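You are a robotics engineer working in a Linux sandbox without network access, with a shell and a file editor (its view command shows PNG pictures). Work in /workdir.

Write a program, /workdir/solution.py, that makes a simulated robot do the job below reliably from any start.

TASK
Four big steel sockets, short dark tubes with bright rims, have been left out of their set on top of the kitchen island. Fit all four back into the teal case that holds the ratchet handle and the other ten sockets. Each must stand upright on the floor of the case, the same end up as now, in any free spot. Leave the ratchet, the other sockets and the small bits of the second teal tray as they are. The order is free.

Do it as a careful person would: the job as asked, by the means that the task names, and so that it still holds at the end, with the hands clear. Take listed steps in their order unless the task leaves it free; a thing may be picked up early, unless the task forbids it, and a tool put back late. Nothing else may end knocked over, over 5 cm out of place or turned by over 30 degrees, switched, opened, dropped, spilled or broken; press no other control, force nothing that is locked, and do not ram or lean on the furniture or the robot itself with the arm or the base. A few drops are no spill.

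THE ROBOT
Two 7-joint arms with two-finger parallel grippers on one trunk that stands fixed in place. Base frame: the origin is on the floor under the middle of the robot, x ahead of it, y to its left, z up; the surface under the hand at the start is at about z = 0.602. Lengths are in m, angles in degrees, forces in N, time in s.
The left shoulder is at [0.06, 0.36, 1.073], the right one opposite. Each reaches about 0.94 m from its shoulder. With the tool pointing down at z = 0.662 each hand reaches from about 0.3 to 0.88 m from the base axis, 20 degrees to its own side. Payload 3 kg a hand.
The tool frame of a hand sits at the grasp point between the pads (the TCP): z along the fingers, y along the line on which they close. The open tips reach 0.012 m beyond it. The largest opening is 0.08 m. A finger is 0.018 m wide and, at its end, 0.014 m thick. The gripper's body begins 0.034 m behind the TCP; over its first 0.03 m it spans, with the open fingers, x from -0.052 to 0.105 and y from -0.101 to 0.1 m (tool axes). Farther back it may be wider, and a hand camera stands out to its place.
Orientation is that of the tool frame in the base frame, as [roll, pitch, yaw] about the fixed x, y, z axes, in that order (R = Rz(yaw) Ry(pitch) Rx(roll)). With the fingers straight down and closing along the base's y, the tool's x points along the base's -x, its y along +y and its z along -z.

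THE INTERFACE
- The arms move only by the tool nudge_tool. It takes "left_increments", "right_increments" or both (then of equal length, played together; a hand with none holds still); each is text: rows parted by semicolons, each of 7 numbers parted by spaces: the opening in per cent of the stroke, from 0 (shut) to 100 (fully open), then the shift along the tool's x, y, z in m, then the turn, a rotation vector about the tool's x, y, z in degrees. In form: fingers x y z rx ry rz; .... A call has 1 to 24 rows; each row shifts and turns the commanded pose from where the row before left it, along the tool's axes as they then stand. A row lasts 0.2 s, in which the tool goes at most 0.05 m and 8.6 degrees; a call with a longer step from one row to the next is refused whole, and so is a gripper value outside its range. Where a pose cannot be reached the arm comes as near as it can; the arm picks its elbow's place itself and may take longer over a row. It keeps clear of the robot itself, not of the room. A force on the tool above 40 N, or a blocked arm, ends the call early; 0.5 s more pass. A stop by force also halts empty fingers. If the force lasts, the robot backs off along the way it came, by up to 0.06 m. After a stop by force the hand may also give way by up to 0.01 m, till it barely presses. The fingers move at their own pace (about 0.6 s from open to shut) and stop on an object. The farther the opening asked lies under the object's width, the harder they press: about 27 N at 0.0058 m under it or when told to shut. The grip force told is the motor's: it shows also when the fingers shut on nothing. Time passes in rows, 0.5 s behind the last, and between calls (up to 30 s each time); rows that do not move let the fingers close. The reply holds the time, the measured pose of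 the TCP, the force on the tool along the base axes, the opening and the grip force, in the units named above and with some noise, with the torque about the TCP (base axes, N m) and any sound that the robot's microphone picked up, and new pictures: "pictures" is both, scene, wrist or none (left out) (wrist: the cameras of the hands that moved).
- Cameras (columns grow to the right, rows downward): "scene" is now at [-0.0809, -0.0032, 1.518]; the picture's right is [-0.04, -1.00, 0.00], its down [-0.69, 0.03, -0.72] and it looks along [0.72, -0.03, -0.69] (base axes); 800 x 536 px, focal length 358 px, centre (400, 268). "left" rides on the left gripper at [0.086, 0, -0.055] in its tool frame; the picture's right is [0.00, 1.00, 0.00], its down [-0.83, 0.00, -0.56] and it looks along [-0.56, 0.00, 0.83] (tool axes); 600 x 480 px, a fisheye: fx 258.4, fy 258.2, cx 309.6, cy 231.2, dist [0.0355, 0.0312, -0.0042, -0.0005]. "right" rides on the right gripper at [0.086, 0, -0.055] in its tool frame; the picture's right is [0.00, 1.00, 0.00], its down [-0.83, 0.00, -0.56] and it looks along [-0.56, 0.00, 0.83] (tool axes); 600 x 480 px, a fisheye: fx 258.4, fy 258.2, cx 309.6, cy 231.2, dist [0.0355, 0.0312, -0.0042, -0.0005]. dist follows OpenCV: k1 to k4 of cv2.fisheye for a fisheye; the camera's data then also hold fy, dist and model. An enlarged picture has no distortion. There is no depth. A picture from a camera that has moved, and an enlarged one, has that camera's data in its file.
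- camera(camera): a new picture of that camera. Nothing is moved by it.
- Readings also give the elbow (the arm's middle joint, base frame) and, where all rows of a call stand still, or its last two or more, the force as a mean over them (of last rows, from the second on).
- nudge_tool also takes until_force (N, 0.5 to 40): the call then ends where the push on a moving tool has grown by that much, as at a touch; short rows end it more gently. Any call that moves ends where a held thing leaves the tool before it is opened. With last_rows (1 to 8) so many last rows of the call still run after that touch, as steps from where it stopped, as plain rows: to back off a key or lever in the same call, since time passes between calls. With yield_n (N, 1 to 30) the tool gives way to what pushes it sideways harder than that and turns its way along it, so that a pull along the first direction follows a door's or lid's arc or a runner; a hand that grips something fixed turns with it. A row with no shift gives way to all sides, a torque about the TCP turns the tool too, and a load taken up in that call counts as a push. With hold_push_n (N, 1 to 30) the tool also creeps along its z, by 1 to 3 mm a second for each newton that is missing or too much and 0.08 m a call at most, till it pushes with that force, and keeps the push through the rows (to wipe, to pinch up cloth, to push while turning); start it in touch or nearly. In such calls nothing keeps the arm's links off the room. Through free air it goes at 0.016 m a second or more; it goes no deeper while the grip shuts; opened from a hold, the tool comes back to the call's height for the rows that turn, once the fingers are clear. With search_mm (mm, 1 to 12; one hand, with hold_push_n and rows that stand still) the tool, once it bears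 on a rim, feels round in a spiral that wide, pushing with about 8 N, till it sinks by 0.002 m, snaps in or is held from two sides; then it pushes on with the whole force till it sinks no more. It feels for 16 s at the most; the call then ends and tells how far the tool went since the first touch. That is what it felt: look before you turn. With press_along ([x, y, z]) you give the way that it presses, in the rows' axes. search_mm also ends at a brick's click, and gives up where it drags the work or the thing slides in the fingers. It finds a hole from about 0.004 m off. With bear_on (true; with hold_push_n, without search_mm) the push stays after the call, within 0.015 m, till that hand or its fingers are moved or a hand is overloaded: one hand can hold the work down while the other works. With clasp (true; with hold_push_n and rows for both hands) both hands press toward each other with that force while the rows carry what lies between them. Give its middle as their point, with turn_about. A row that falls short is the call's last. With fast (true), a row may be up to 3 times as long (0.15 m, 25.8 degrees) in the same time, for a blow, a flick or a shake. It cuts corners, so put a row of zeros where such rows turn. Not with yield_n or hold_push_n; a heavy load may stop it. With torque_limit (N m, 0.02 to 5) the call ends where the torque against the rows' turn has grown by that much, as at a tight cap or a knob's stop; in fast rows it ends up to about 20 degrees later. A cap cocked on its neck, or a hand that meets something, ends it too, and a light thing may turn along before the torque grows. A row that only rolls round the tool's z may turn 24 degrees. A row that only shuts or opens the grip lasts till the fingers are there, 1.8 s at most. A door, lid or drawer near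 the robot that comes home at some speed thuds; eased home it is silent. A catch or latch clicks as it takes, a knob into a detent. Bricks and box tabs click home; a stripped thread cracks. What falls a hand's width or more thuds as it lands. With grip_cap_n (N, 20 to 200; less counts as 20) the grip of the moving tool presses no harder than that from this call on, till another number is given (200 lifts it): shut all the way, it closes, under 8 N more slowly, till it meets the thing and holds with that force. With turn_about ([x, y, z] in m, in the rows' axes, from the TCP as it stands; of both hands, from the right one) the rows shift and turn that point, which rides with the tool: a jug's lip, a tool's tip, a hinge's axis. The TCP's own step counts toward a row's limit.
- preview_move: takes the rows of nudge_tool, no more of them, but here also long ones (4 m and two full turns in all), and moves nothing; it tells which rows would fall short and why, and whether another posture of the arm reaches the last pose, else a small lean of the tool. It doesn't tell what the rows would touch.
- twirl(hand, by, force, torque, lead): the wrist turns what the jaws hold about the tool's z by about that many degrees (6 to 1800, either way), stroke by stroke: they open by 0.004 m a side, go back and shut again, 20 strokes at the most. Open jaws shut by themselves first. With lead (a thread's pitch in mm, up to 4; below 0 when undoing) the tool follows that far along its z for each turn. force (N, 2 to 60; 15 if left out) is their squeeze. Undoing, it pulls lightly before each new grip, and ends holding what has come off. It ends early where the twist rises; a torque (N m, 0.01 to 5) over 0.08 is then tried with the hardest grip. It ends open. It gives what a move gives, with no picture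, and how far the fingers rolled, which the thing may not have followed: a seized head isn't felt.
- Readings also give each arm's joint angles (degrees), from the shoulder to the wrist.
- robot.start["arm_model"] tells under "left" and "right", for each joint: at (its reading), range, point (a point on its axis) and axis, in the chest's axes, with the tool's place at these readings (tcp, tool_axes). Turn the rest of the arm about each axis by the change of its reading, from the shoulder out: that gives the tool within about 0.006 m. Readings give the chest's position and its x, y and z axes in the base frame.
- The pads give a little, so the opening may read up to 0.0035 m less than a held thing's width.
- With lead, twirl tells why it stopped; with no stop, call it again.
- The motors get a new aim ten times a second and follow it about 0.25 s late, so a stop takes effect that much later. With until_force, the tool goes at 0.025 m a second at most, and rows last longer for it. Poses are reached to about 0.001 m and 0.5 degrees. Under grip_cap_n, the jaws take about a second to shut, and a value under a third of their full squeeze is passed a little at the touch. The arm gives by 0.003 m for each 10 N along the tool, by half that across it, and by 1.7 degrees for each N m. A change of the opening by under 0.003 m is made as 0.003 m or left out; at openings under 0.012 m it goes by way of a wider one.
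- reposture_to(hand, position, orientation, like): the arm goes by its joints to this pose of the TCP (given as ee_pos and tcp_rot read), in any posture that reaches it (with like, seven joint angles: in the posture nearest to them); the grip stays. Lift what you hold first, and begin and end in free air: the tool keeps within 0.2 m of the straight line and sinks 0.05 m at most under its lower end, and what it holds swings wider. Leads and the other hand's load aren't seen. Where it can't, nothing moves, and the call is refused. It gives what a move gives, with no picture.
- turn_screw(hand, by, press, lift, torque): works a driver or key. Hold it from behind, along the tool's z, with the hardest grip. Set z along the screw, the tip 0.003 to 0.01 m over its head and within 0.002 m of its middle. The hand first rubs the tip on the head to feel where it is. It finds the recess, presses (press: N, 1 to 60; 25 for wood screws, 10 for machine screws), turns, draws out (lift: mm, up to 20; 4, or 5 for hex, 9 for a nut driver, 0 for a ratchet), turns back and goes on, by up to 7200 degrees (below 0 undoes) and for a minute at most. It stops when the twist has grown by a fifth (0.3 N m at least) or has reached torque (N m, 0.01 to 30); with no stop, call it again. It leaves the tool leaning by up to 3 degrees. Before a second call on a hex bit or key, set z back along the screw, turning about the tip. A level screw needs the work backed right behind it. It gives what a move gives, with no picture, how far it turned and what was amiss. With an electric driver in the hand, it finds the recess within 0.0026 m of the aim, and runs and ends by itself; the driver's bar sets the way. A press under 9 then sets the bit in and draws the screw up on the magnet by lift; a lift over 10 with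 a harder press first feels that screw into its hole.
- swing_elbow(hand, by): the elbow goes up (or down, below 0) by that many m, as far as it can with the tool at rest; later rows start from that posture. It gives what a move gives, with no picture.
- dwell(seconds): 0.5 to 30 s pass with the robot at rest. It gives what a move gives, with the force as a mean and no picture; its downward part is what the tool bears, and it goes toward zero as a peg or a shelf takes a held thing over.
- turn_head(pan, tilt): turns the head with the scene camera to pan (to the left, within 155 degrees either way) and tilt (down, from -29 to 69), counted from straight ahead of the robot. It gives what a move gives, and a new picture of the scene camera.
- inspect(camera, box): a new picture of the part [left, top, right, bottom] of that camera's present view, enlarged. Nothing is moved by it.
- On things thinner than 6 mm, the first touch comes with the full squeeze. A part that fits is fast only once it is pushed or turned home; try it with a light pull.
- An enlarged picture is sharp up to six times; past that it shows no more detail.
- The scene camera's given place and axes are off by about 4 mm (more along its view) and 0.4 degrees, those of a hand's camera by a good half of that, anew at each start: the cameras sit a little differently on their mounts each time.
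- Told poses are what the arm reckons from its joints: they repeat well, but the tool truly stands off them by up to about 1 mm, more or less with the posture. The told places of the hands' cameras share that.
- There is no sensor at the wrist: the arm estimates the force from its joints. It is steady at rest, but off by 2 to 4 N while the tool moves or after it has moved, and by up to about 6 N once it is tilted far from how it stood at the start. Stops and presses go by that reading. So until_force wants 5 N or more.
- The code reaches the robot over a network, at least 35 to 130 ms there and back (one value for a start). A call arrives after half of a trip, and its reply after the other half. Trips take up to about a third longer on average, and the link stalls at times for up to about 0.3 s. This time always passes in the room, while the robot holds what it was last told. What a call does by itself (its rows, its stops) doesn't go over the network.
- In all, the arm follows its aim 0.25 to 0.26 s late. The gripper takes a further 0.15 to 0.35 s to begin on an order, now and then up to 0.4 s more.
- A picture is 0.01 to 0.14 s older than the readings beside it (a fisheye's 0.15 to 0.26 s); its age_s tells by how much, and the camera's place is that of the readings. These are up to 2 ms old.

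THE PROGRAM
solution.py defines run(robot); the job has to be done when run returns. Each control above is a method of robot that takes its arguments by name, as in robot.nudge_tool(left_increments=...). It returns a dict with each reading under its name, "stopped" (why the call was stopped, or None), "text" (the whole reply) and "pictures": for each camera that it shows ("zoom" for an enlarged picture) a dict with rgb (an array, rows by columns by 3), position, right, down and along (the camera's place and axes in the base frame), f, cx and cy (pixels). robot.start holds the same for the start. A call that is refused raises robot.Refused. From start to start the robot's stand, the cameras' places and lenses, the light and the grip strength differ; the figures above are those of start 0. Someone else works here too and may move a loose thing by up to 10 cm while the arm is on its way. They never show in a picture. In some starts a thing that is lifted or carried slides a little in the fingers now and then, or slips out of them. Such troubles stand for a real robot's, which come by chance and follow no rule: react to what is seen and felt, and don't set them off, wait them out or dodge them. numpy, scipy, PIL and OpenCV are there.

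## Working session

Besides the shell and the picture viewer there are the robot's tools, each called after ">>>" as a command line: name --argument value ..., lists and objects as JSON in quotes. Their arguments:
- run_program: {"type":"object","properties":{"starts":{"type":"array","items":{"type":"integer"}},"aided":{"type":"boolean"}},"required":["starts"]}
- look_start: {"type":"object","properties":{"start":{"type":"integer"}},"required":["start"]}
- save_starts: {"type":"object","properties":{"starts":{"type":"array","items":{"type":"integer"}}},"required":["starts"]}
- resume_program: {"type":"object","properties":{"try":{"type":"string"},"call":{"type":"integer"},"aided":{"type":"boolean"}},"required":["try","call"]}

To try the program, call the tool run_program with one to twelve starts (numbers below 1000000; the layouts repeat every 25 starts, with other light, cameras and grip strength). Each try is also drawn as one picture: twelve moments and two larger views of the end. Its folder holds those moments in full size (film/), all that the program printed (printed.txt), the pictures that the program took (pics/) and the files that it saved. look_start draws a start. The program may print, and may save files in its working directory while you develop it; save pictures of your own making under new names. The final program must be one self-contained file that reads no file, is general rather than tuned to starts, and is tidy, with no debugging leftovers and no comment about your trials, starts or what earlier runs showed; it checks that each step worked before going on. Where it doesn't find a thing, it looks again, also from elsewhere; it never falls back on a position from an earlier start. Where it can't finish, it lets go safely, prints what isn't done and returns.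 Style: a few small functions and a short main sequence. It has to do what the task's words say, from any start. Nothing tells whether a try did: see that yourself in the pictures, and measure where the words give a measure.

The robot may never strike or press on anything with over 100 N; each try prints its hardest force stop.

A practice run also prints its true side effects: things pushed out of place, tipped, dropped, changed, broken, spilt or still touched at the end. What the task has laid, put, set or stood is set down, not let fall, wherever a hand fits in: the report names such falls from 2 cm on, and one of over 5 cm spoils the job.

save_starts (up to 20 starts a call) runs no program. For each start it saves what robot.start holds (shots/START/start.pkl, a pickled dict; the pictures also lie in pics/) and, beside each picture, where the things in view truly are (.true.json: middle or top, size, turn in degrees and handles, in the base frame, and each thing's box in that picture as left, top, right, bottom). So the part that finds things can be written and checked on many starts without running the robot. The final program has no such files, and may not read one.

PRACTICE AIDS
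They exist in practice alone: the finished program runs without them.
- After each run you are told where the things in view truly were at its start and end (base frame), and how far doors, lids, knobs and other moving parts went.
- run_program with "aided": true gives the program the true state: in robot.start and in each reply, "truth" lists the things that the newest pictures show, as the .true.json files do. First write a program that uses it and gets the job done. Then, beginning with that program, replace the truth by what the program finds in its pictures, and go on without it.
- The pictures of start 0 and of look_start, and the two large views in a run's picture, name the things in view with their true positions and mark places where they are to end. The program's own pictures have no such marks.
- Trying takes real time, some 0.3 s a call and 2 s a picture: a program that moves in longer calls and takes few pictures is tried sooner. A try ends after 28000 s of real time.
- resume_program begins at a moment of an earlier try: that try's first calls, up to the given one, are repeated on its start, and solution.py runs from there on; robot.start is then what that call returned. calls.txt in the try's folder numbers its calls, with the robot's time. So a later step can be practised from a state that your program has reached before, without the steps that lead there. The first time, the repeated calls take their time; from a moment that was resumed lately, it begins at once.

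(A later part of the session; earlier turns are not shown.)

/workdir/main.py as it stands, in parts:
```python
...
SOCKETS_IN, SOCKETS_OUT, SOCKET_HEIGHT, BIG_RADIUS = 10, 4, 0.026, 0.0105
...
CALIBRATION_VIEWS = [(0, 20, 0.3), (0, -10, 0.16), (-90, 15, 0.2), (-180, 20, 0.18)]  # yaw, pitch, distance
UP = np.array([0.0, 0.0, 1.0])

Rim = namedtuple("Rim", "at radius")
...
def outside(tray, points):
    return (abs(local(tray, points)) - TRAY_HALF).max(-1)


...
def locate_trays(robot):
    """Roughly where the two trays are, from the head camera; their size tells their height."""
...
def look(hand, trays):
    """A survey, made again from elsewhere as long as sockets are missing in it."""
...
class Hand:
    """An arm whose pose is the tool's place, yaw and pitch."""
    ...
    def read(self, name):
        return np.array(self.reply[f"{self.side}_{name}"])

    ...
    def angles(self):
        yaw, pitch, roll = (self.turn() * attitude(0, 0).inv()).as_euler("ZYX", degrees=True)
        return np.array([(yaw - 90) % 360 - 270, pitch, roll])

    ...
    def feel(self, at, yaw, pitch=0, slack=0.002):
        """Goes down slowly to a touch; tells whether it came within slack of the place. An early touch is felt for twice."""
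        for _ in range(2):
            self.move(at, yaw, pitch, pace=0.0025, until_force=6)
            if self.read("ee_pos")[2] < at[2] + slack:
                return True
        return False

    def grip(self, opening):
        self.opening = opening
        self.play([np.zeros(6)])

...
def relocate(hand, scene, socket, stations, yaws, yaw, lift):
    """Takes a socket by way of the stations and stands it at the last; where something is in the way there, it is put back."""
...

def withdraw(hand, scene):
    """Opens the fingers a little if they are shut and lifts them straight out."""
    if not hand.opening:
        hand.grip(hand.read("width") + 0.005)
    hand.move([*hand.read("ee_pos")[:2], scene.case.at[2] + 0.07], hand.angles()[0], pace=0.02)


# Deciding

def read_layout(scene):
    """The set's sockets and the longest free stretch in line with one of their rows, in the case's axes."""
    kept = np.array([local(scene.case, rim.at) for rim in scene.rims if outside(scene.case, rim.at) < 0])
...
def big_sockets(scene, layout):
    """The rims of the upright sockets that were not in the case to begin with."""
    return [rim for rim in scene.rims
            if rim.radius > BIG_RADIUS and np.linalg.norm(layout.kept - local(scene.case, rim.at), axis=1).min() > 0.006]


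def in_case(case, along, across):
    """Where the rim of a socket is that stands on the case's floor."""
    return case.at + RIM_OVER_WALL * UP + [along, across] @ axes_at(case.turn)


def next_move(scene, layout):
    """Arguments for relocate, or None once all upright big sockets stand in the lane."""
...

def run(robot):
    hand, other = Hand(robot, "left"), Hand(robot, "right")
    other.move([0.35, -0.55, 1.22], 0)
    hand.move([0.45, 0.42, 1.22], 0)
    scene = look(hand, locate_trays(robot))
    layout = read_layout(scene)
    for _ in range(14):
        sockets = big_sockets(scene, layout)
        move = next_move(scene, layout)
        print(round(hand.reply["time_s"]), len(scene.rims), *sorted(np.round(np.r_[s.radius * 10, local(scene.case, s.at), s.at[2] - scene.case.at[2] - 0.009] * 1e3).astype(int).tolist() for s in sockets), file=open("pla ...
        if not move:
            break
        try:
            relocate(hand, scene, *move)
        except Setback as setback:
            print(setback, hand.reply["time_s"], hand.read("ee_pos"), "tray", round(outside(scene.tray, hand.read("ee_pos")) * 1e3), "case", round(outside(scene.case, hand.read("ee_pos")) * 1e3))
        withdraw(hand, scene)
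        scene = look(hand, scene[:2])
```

>>> run_program --starts '[1,3,9,203,208,219]' --aided true

```text
start 1: the program ran to its end; ended at 3222 s after 3033 calls; force stops 0; side effects: none; picture: runs/019_start1/film.png
truly, at the start (base frame, m): nineteen mm socket middle [0.3, 0.15, 0.935], turned 90.0 degrees; inside of the socket set case top [0.35, -0.047, 0.922], turned 102.0 degrees; eighteen mm socket middle [0.36, 0.15, 0.935], turned 90.0 degrees; seventeen mm socket middle [0.42, 0.22, 0.935], turned 90.0 degrees; sixteen mm socket middle [0.35, 0.2, 0.935], turned 90.0 degrees; white packing foam block middle [0.37, 0.428, 0.942]; ratchet handle middle [0.396, -0.032, 0.931], turned 102.0 degrees; white trim strip middle [0.605, -0.134, 0.922], turned 90.0 degrees; star driver bit middle [0.471, 0.235, 0.926], turned 174.0 degrees; star driver bit middle [0.48, 0.171, 0.926], turned -134.0 degrees; nine mm socket middle [0.35, -0.048, 0.935], turned 102.0 degrees; ten mm socket middle [0.343, -0.016, 0.935], turned 102.0 degrees; eight mm socket middle [0.357, -0.08, 0.935], turned 102.0 degrees; countersink middle [0.368, 0.236, 0.93], turned 156.0 degrees; cross driver bit middle [0.422, 0.15, 0.926], turned 172.0 degrees; eleven mm socket middle [0.336, 0.016, 0.935], turned 102.0 degrees
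truly, at the end (base frame, m): nineteen mm socket middle [0.303, -0.064, 0.935], turned 18.0 degrees; inside of the socket set case top [0.35, -0.047, 0.922], turned 102.0 degrees; eighteen mm socket middle [0.299, -0.039, 0.935], turned -48.0 degrees; seventeen mm socket middle [0.286, 0.031, 0.935], turned -33.0 degrees; sixteen mm socket middle [0.294, -0.015, 0.935], turned -2.0 degrees; star driver bit middle [0.401, 0.183, 0.926], turned 159.0 degrees; bit tray middle [0.395, 0.188, 0.927], turned 174.0 degrees; cross driver bit middle [0.422, 0.15, 0.926], turned 172.0 degrees; countersink middle [0.368, 0.236, 0.93], turned 156.0 degrees; countersink middle [0.325, 0.178, 0.93], turned -170.0 degrees; star driver bit middle [0.48, 0.171, 0.926], turned -134.0 degrees; countersink middle [0.312, 0.236, 0.93], turned 134.0 degrees; star driver bit middle [0.471, 0.234, 0.926], turned 174.0 degrees; twelve mm socket middle [0.33, 0.049, 0.935], turned 102.0 degrees; eleven mm socket middle [0.337, 0.016, 0.935], turned 102.0 degrees; ten mm socket middle [0.343, -0.016, 0.935], turned 102.0 degrees

start 3: the program ran to its end; ended at 952 s after 949 calls; force stops 0; side effects: none; picture: runs/019_start3/film.png
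truly, at the start (base frame, m): nineteen mm socket middle [0.35, 0.1, 0.935], turned 90.0 degrees; inside of the socket set case top [0.4, -0.097, 0.922], turned 102.0 degrees; eighteen mm socket middle [0.41, 0.1, 0.935], turned 90.0 degrees; seventeen mm socket middle [0.47, 0.17, 0.935], turned 90.0 degrees; sixteen mm socket middle [0.4, 0.15, 0.935], turned 90.0 degrees; white packing foam block middle [0.42, 0.378, 0.942]; ratchet handle middle [0.446, -0.082, 0.931], turned 102.0 degrees; countersink middle [0.418, 0.186, 0.93], turned 156.0 degrees; nine mm socket middle [0.4, -0.098, 0.935], turned 102.0 degrees; eight mm socket middle [0.407, -0.131, 0.935], turned 102.0 degrees; ten mm socket middle [0.393, -0.066, 0.935], turned 102.0 degrees; countersink middle [0.362, 0.186, 0.93], turned 134.0 degrees; seven mm socket middle [0.414, -0.163, 0.935], turned 102.0 degrees; eleven mm socket middle [0.386, -0.034, 0.935], turned 102.0 degrees; socket set case middle [0.4, -0.097, 0.928], turned 102.0 degrees; star driver bit middle [0.521, 0.184, 0.926], turned 174.0 degrees
truly, at the end (base frame, m): nineteen mm socket middle [0.354, -0.114, 0.935], turned 19.0 degrees; inside of the socket set case top [0.4, -0.097, 0.922], turned 102.0 degrees; eighteen mm socket middle [0.349, -0.087, 0.935], turned 24.0 degrees; seventeen mm socket middle [0.47, 0.171, 0.935], turned -171.0 degrees; sixteen mm socket middle [0.344, -0.062, 0.935], turned 24.0 degrees; star driver bit middle [0.451, 0.133, 0.926], turned 159.0 degrees; bit tray middle [0.445, 0.138, 0.927], turned 174.0 degrees; countersink middle [0.418, 0.186, 0.93], turned 156.0 degrees; cross driver bit middle [0.472, 0.1, 0.926], turned 172.0 degrees; countersink middle [0.375, 0.128, 0.93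], turned -173.0 degrees; star driver bit middle [0.53, 0.121, 0.926], turned -134.0 degrees; countersink middle [0.362, 0.186, 0.93], turned 134.0 degrees; star driver bit middle [0.521, 0.184, 0.926], turned 174.0 degrees; twelve mm socket middle [0.38, -0.001, 0.935], turned 102.0 degrees; eleven mm socket middle [0.386, -0.034, 0.935], turned 102.0 degrees; ten mm socket middle [0.393, -0.066, 0.935], turned 102.0 degrees

start 9: the program ran to its end; ended at 3000 s after 2925 calls; force stops 0; side effects: none; picture: runs/019_start9/film.png
truly, at the start (base frame, m): nineteen mm socket middle [0.35, 0.1, 0.935], turned 90.0 degrees; inside of the socket set case top [0.4, -0.097, 0.922], turned 102.0 degrees; eighteen mm socket middle [0.41, 0.1, 0.935], turned 90.0 degrees; seventeen mm socket middle [0.47, 0.17, 0.935], turned 90.0 degrees; sixteen mm socket middle [0.4, 0.15, 0.935], turned 90.0 degrees; white trim strip middle [0.655, -0.184, 0.922], turned 90.0 degrees; white packing foam block middle [0.42, 0.378, 0.942]; star driver bit middle [0.521, 0.185, 0.926], turned 174.0 degrees; countersink middle [0.418, 0.186, 0.93], turned 156.0 degrees; star driver bit middle [0.451, 0.133, 0.926], turned 159.0 degrees; bit tray middle [0.445, 0.138, 0.927], turned 174.0 degrees; star driver bit middle [0.53, 0.121, 0.926], turned -134.0 degrees; countersink middle [0.362, 0.186, 0.93], turned 134.0 degrees; cross driver bit middle [0.472, 0.1, 0.926], turned 172.0 degrees; countersink middle [0.375, 0.128, 0.93], turned -173.0 degrees; ratchet handle middle [0.446, -0.082, 0.931], turned 102.0 degrees
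truly, at the end (base frame, m): nineteen mm socket middle [0.353, -0.114, 0.935], turned 23.0 degrees; inside of the socket set case top [0.4, -0.097, 0.922], turned 102.0 degrees; eighteen mm socket middle [0.349, -0.087, 0.935], turned 25.0 degrees; seventeen mm socket middle [0.415, 0.116, 0.935], turned 142.0 degrees; sixteen mm socket middle [0.343, -0.063, 0.935], turned -38.0 degrees; star driver bit middle [0.452, 0.133, 0.926], turned 160.0 degrees; bit tray middle [0.445, 0.138, 0.927], turned 174.0 degrees; countersink middle [0.418, 0.186, 0.93], turned 157.0 degrees; cross driver bit middle [0.472, 0.1, 0.926], turned 172.0 degrees; countersink middle [0.375, 0.128, 0.93], turned -173.0 degrees; star driver bit middle [0.53, 0.121, 0.926], turned -134.0 degrees; countersink middle [0.362, 0.186, 0.93], turned 134.0 degrees; star driver bit middle [0.522, 0.184, 0.926], turned 174.0 degrees; twelve mm socket middle [0.38, -0.001, 0.935], turned 102.0 degrees; eleven mm socket middle [0.387, -0.034, 0.935], turned 102.0 degrees; ten mm socket middle [0.393, -0.066, 0.935], turned 102.0 degrees

start 203: the program ran to its end; ended at 1992 s after 1604 calls; force stops 0; side effects: none; picture: runs/019_start203/film.png
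truly, at the start (base frame, m): nineteen mm socket middle [0.35, 0.1, 0.935], turned 90.0 degrees; inside of the socket set case top [0.4, -0.097, 0.922], turned 102.0 degrees; eighteen mm socket middle [0.41, 0.1, 0.935], turned 90.0 degrees; seventeen mm socket middle [0.47, 0.17, 0.935], turned 90.0 degrees; sixteen mm socket middle [0.4, 0.15, 0.935], turned 90.0 degrees; white packing foam block middle [0.42, 0.378, 0.942]; star driver bit middle [0.521, 0.184, 0.926], turned 174.0 degrees; countersink middle [0.418, 0.186, 0.93], turned 156.0 degrees; eight mm socket middle [0.407, -0.131, 0.935], turned 102.0 degrees; seven mm socket middle [0.414, -0.163, 0.935], turned 102.0 degrees; ratchet handle middle [0.446, -0.082, 0.931], turned 102.0 degrees; nine mm socket middle [0.4, -0.098, 0.935], turned 102.0 degrees; six mm socket middle [0.421, -0.195, 0.935], turned 102.0 degrees; ten mm socket middle [0.393, -0.066, 0.935], turned 102.0 degrees; fifteen mm socket middle [0.359, -0.141, 0.935], turned 102.0 degrees; fourteen mm socket middle [0.366, -0.173, 0.935], turned 102.0 degrees
truly, at the end (base frame, m): nineteen mm socket middle [0.354, -0.114, 0.935], turned 36.0 degrees; inside of the socket set case top [0.4, -0.097, 0.922], turned 102.0 degrees; eighteen mm socket middle [0.349, -0.085, 0.935], turned 24.0 degrees; seventeen mm socket middle [0.333, -0.018, 0.935], turned 49.0 degrees; sixteen mm socket middle [0.342, -0.06, 0.935], turned -3.0 degrees; star driver bit middle [0.451, 0.133, 0.926], turned 159.0 degrees; bit tray middle [0.445, 0.138, 0.927], turned 174.0 degrees; countersink middle [0.418, 0.186, 0.93], turned 156.0 degrees; cross driver bit middle [0.472, 0.1, 0.926], turned 172.0 degrees; countersink middle [0.375, 0.128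, 0.93], turned -172.0 degrees; star driver bit middle [0.53, 0.121, 0.926], turned -134.0 degrees; countersink middle [0.362, 0.186, 0.93], turned 134.0 degrees; star driver bit middle [0.521, 0.184, 0.926], turned 174.0 degrees; twelve mm socket middle [0.38, -0.001, 0.935], turned 102.0 degrees; eleven mm socket middle [0.387, -0.034, 0.935], turned 102.0 degrees; ten mm socket middle [0.393, -0.066, 0.935], turned 102.0 degrees

start 208: the program ran to its end; ended at 1269 s after 1231 calls; force stops 0; side effects: nut socket tipped; nut socket was dropped, not set down; picture: runs/019_start208/film.png
truly, at the start (base frame, m): nineteen mm socket middle [0.3, 0.1, 0.935], turned 90.0 degrees; inside of the socket set case top [0.35, -0.097, 0.922], turned 102.0 degrees; eighteen mm socket middle [0.36, 0.1, 0.935], turned 90.0 degrees; seventeen mm socket middle [0.42, 0.17, 0.935], turned 90.0 degrees; sixteen mm socket middle [0.35, 0.15, 0.935], turned 90.0 degrees; white trim strip middle [0.605, -0.184, 0.922], turned 90.0 degrees; ratchet handle middle [0.396, -0.082, 0.931], turned 102.0 degrees; white packing foam block middle [0.37, 0.378, 0.942]; eight mm socket middle [0.357, -0.13, 0.935], turned 102.0 degrees; seven mm socket middle [0.364, -0.163, 0.935], turned 102.0 degrees; nine mm socket middle [0.35, -0.098, 0.935], turned 102.0 degrees; six mm socket middle [0.371, -0.195, 0.935], turned 102.0 degrees; star driver bit middle [0.48, 0.121, 0.926], turned -134.0 degrees; ten mm socket middle [0.343, -0.066, 0.935], turned 102.0 degrees; socket set case middle [0.35, -0.097, 0.928], turned 102.0 degrees; eleven mm socket middle [0.336, -0.034, 0.935], turned 102.0 degrees
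truly, at the end (base frame, m): nineteen mm socket middle [0.304, -0.113, 0.935], turned 22.0 degrees; inside of the socket set case top [0.35, -0.097, 0.922], turned 102.0 degrees; eighteen mm socket middle [0.297, -0.087, 0.935], turned 27.0 degrees; sixteen mm socket middle [0.294, -0.062, 0.935], turned -3.0 degrees; star driver bit middle [0.401, 0.133, 0.926], turned 159.0 degrees; bit tray middle [0.395, 0.138, 0.927], turned 174.0 degrees; cross driver bit middle [0.422, 0.1, 0.926], turned 172.0 degrees; countersink middle [0.367, 0.188, 0.93], turned 161.0 degrees; countersink middle [0.325, 0.128, 0.93], turned -173.0 degrees; star driver bit middle [0.48, 0.121, 0.926], turned -134.0 degrees; star driver bit middle [0.471, 0.185, 0.926], turned 174.0 degrees; countersink middle [0.312, 0.186, 0.93], turned 134.0 degrees; twelve mm socket middle [0.33, -0.001, 0.935], turned 102.0 degrees; eleven mm socket middle [0.337, -0.034, 0.935], turned 102.0 degrees; ten mm socket middle [0.343, -0.066, 0.935], turned 102.0 degrees; ratchet handle middle [0.396, -0.082, 0.931], turned 102.0 degrees

start 219: the program ran to its end; ended at 3106 s after 3073 calls; force stops 0; side effects: none; picture: runs/019_start219/film.png
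truly, at the start (base frame, m): nineteen mm socket middle [0.3, 0.1, 0.935], turned 90.0 degrees; inside of the socket set case top [0.35, -0.097, 0.922], turned 102.0 degrees; eighteen mm socket middle [0.36, 0.1, 0.935], turned 90.0 degrees; seventeen mm socket middle [0.42, 0.17, 0.935], turned 90.0 degrees; sixteen mm socket middle [0.35, 0.15, 0.935], turned 90.0 degrees; white packing foam block middle [0.37, 0.378, 0.942]; ratchet handle middle [0.396, -0.082, 0.931], turned 102.0 degrees; eight mm socket middle [0.357, -0.131, 0.935], turned 102.0 degrees; nine mm socket middle [0.35, -0.098, 0.935], turned 102.0 degrees; seven mm socket middle [0.364, -0.163, 0.935], turned 102.0 degrees; ten mm socket middle [0.343, -0.066, 0.935], turned 102.0 degrees; countersink middle [0.368, 0.186, 0.93], turned 156.0 degrees; star driver bit middle [0.471, 0.184, 0.926], turned 174.0 degrees; six mm socket middle [0.371, -0.195, 0.935], turned 102.0 degrees; socket set case middle [0.35, -0.097, 0.928], turned 102.0 degrees; eleven mm socket middle [0.336, -0.034, 0.935], turned 102.0 degrees
truly, at the end (base frame, m): nineteen mm socket middle [0.304, -0.114, 0.935], turned 51.0 degrees; inside of the socket set case top [0.35, -0.097, 0.922], turned 102.0 degrees; eighteen mm socket middle [0.299, -0.09, 0.935], turned 27.0 degrees; seventeen mm socket middle [0.365, 0.115, 0.935], turned -123.0 degrees; sixteen mm socket middle [0.295, -0.064, 0.935], turned 13.0 degrees; star driver bit middle [0.401, 0.133, 0.926], turned 159.0 degrees; bit tray middle [0.395, 0.137, 0.927], turned 174.0 degrees; countersink middle [0.368, 0.186, 0.93], turned 156.0 degrees; cross driver bit middle [0.422, 0.1, 0.926], turned 172.0 degrees; countersink middle [0.325, 0.127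, 0.93], turned -173.0 degrees; star driver bit middle [0.48, 0.121, 0.926], turned -134.0 degrees; countersink middle [0.312, 0.185, 0.93], turned 134.0 degrees; star driver bit middle [0.471, 0.184, 0.926], turned 174.0 degrees; twelve mm socket middle [0.33, -0.001, 0.935], turned 102.0 degrees; eleven mm socket middle [0.337, -0.034, 0.935], turned 102.0 degrees; ten mm socket middle [0.343, -0.066, 0.935], turned 102.0 degrees
```

```bash
cd /workdir; for d in runs/019_start*; do echo "== $d $(wc -l < $d/events.txt)"; grep -vn 'clean$' $d/events.txt; done
```

```text
== runs/019_start1 70
3:in 3.0@t-26/c58/z63 slipped out of  t-24/c57/z64
32:in 6.5@t-50/c112/z63 slipped out of  t-50/c111/z65
34:out slipped out of  t92/c-25/z64
36:home 5.0@t-50/c74/z64 slipped out of  t-50/c74/z64
40:in slipped out of  t-50/c113/z63
43:home slipped out of  t-51/c75/z64
68:in slipped out of  t-37/c118/z64
70:out slipped out of  t91/c-27/z65
== runs/019_start203 70
6:low 3.5@t129/c-26/z57 
7:in is no longer wh t-39/c116/z95
9:out 10.5@t-18/c53/z65 slid far in the t-31/c62/z52
10:in slipped out of  t-31/c62/z64
11:in 17.5@t-31/c62/z64 slipped out of  t-31/c62/z64
17:home slipped out of  t-51/c75/z65
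19:out  have no room r t-74/c90/z191
20:out  have no room r t-74/c89/z191
21:out  have no room r t-74/c89/z191
22:out  have no room r t-74/c89/z190
23:out  have no room r t-74/c89/z191
24:out  have no room r t-74/c89/z190
25:out  have no room r t-74/c89/z190
26:out  have no room r t-74/c89/z191
27:out  have no room r t-74/c90/z191
28:out  have no room r t-74/c90/z191
29:out  have no room r t-74/c89/z190
30:out  have no room r t-74/c90/z191
31:out  have no room r t-74/c89/z190
32:out  have no room r t-74/c89/z191
33:out  have no room r t-74/c89/z190
34:out  have no room r t-74/c90/z191
35:out  have no room r t-74/c89/z191
36:out  have no room r t-74/c90/z191
37:out  have no room r t-74/c89/z190
38:out  have no room r t-74/c89/z191
39:out  have no room r t-74/c89/z190
40:out  have no room r t-74/c90/z191
41:out  have no room r t-74/c89/z191
42:out  have no room r t-74/c89/z190
43:out  have no room r t-74/c89/z192
44:out  have no room r t-74/c89/z191
45:out  have no room r t-74/c89/z191
46:out  have no room r t-74/c89/z192
47:out  have no room r t-74/c88/z191
48:out  have no room r t-74/c90/z192
49:out  have no room r t-74/c89/z191
50:out  have no room r t-74/c89/z191
51:out  have no room r t-74/c89/z191
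52:out  have no room r t-74/c89/z191
53:out  have no room r t-74/c89/z191
54:out  have no room r t-74/c90/z192
61:out  have no room r t-73/c90/z191
62:out  have no room r t-74/c89/z191
63:out  have no room r t-74/c89/z191
64:out  have no room r t-74/c89/z191
65:out  have no room r t-74/c89/z191
66:out  have no room r t-74/c89/z192
67:out  have no room r t-74/c89/z190
68:out  have no room r t-74/c90/z190
69:out  have no room r t-74/c89/z191
70:out  have no room r t-74/c90/z190
== runs/019_start208 29
2:low 4.5@t146/c-27/z56 
7:in slipped out of  t-71/c102/z63
14:in slipped out of  t-48/c113/z62
17:home slipped out of  t-51/c75/z64
19:out slipped out of  t88/c-27/z63
29:out slipped out of  t15/c28/z65 ('seven', array([726., -16., 614.]), 90) rims 13
== runs/019_start219 70
1:in slipped out of  t-28/c72/z64
5:low 6.5@t130/c-27/z56 
16:out 6.0@t60/c-10/z65 
35:home slipped out of  t-49/c73/z63
48:in slipped out of  t-41/c114/z64
64:in slipped out of  t-69/c104/z64
66:out slipped out of  t90/c-28/z64
== runs/019_start3 21
== runs/019_start9 70
5:in slipped out of  t-27/c61/z65
9:out slipped out of  t87/c-26/z64
11:home 2.0@t-50/c110/z64 slipped out of  t-48/c111/z64
12:in is no longer wh t-52/c107/z95
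15:home slipped out of  t-49/c112/z64
16:in 9.0@t3/c39/z64 
23:out 6.5@t-10/c47/z64 
24:home slipped out of  t-56/c114/z64
26:out slipped out of  t91/c-27/z65
29:in slipped out of  t-42/c71/z64
30:in slipped out of  t-37/c63/z64
34:in slipped out of  t-39/c115/z63
35:in slipped out of  t-51/c112/z63
37:out slipped out of  t91/c-26/z64
46:in slipped out of  t-28/c63/z63
52:home slipped out of  t-51/c75/z64
62:in slipped out of  t-39/c114/z64
64:out 5.5@t-3/c42/z64 
```

```bash
cd /workdir; cp main.py main_v3.py; python - <<'EOF'
s = open('main.py').read()
old_w = s[s.index('def withdraw(hand, scene):'):s.index('# Deciding')]
new_w = '''def withdraw(hand, scene):
    """Lets go and lifts the fingers straight out; a socket that is still held is first lowered till it touches."""
    (x, y, _), yaw, walls = hand.read("ee_pos"), hand.angles()[0], scene.case.at[2]
    if not hand.opening:
        if hand.read("width") > BIG_RADIUS:
            hand.feel([x, y, walls - 0.003], yaw, slack=0.007)
        hand.grip(hand.read("width") + 0.005)
    hand.move([x, y, walls + 0.07], yaw, pace=0.02)


'''
s = s.replace(old_w, new_w)
s = s[:s.index('def run(robot):')] + '''def count_fitted(scene, layout):
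    level = in_case(scene.case, 0, 0)[2]
    return sum(outside(scene.case, s.at) < 0 and abs(s.at[2] - level) < 0.002 for s in big_sockets(scene, layout))


def fit_sockets(robot, hand):
    """Looks and moves by turns; returns how many big sockets the last look shows on the floor of the case."""
    scene = look(hand, locate_trays(robot))
    layout = read_layout(scene)
    for _ in range(MOST_MOVES):
        move = next_move(scene, layout)
        if not move:
            break
        try:
            relocate(hand, scene, *move)
        except (Setback, robot.Refused) as setback:
            print(f"Looking again: {setback}.")
        withdraw(hand, scene)
        scene = look(hand, [scene.case, scene.tray])
    return count_fitted(scene, layout)


def run(robot):
    hand = Hand(robot, "left")
    try:
        Hand(robot, "right").move(RIGHT_REST, 0)
        hand.move(LEFT_REST, 0)
        missing = SOCKETS_OUT - fit_sockets(robot, hand)
        hand.move(LEFT_REST, 0)
    except (Setback, robot.Refused) as setback:
        print(f"Not done: the big sockets are not all back in the case; {setback}.")
        return
    print(f"Not done: {missing} of the big sockets not seen standing in the case." if missing > 0
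          else "Done: the four big sockets stand in the case.")
'''
s = s.replace('''UP = np.array([0.0, 0.0, 1.0])
''', '''LEFT_REST, RIGHT_REST = [0.45, 0.42, 1.22], [0.35, -0.55, 1.22]  # out of the head camera's way
MOST_MOVES = 20
UP = np.array([0.0, 0.0, 1.0])
''')
open('main.py','w').write(s)
EOF
cp main.py solution.py; python -c "import solution"; awk 'length>125{print FILENAME": "FNR": "length}' solution.py; python -m pyflakes solution.py 2>&1 | head
```

```text
solution.py: 154: 127
solution.py: 420: 126
solution.py: 450: 127
python3.13: No module named pyflakes
```

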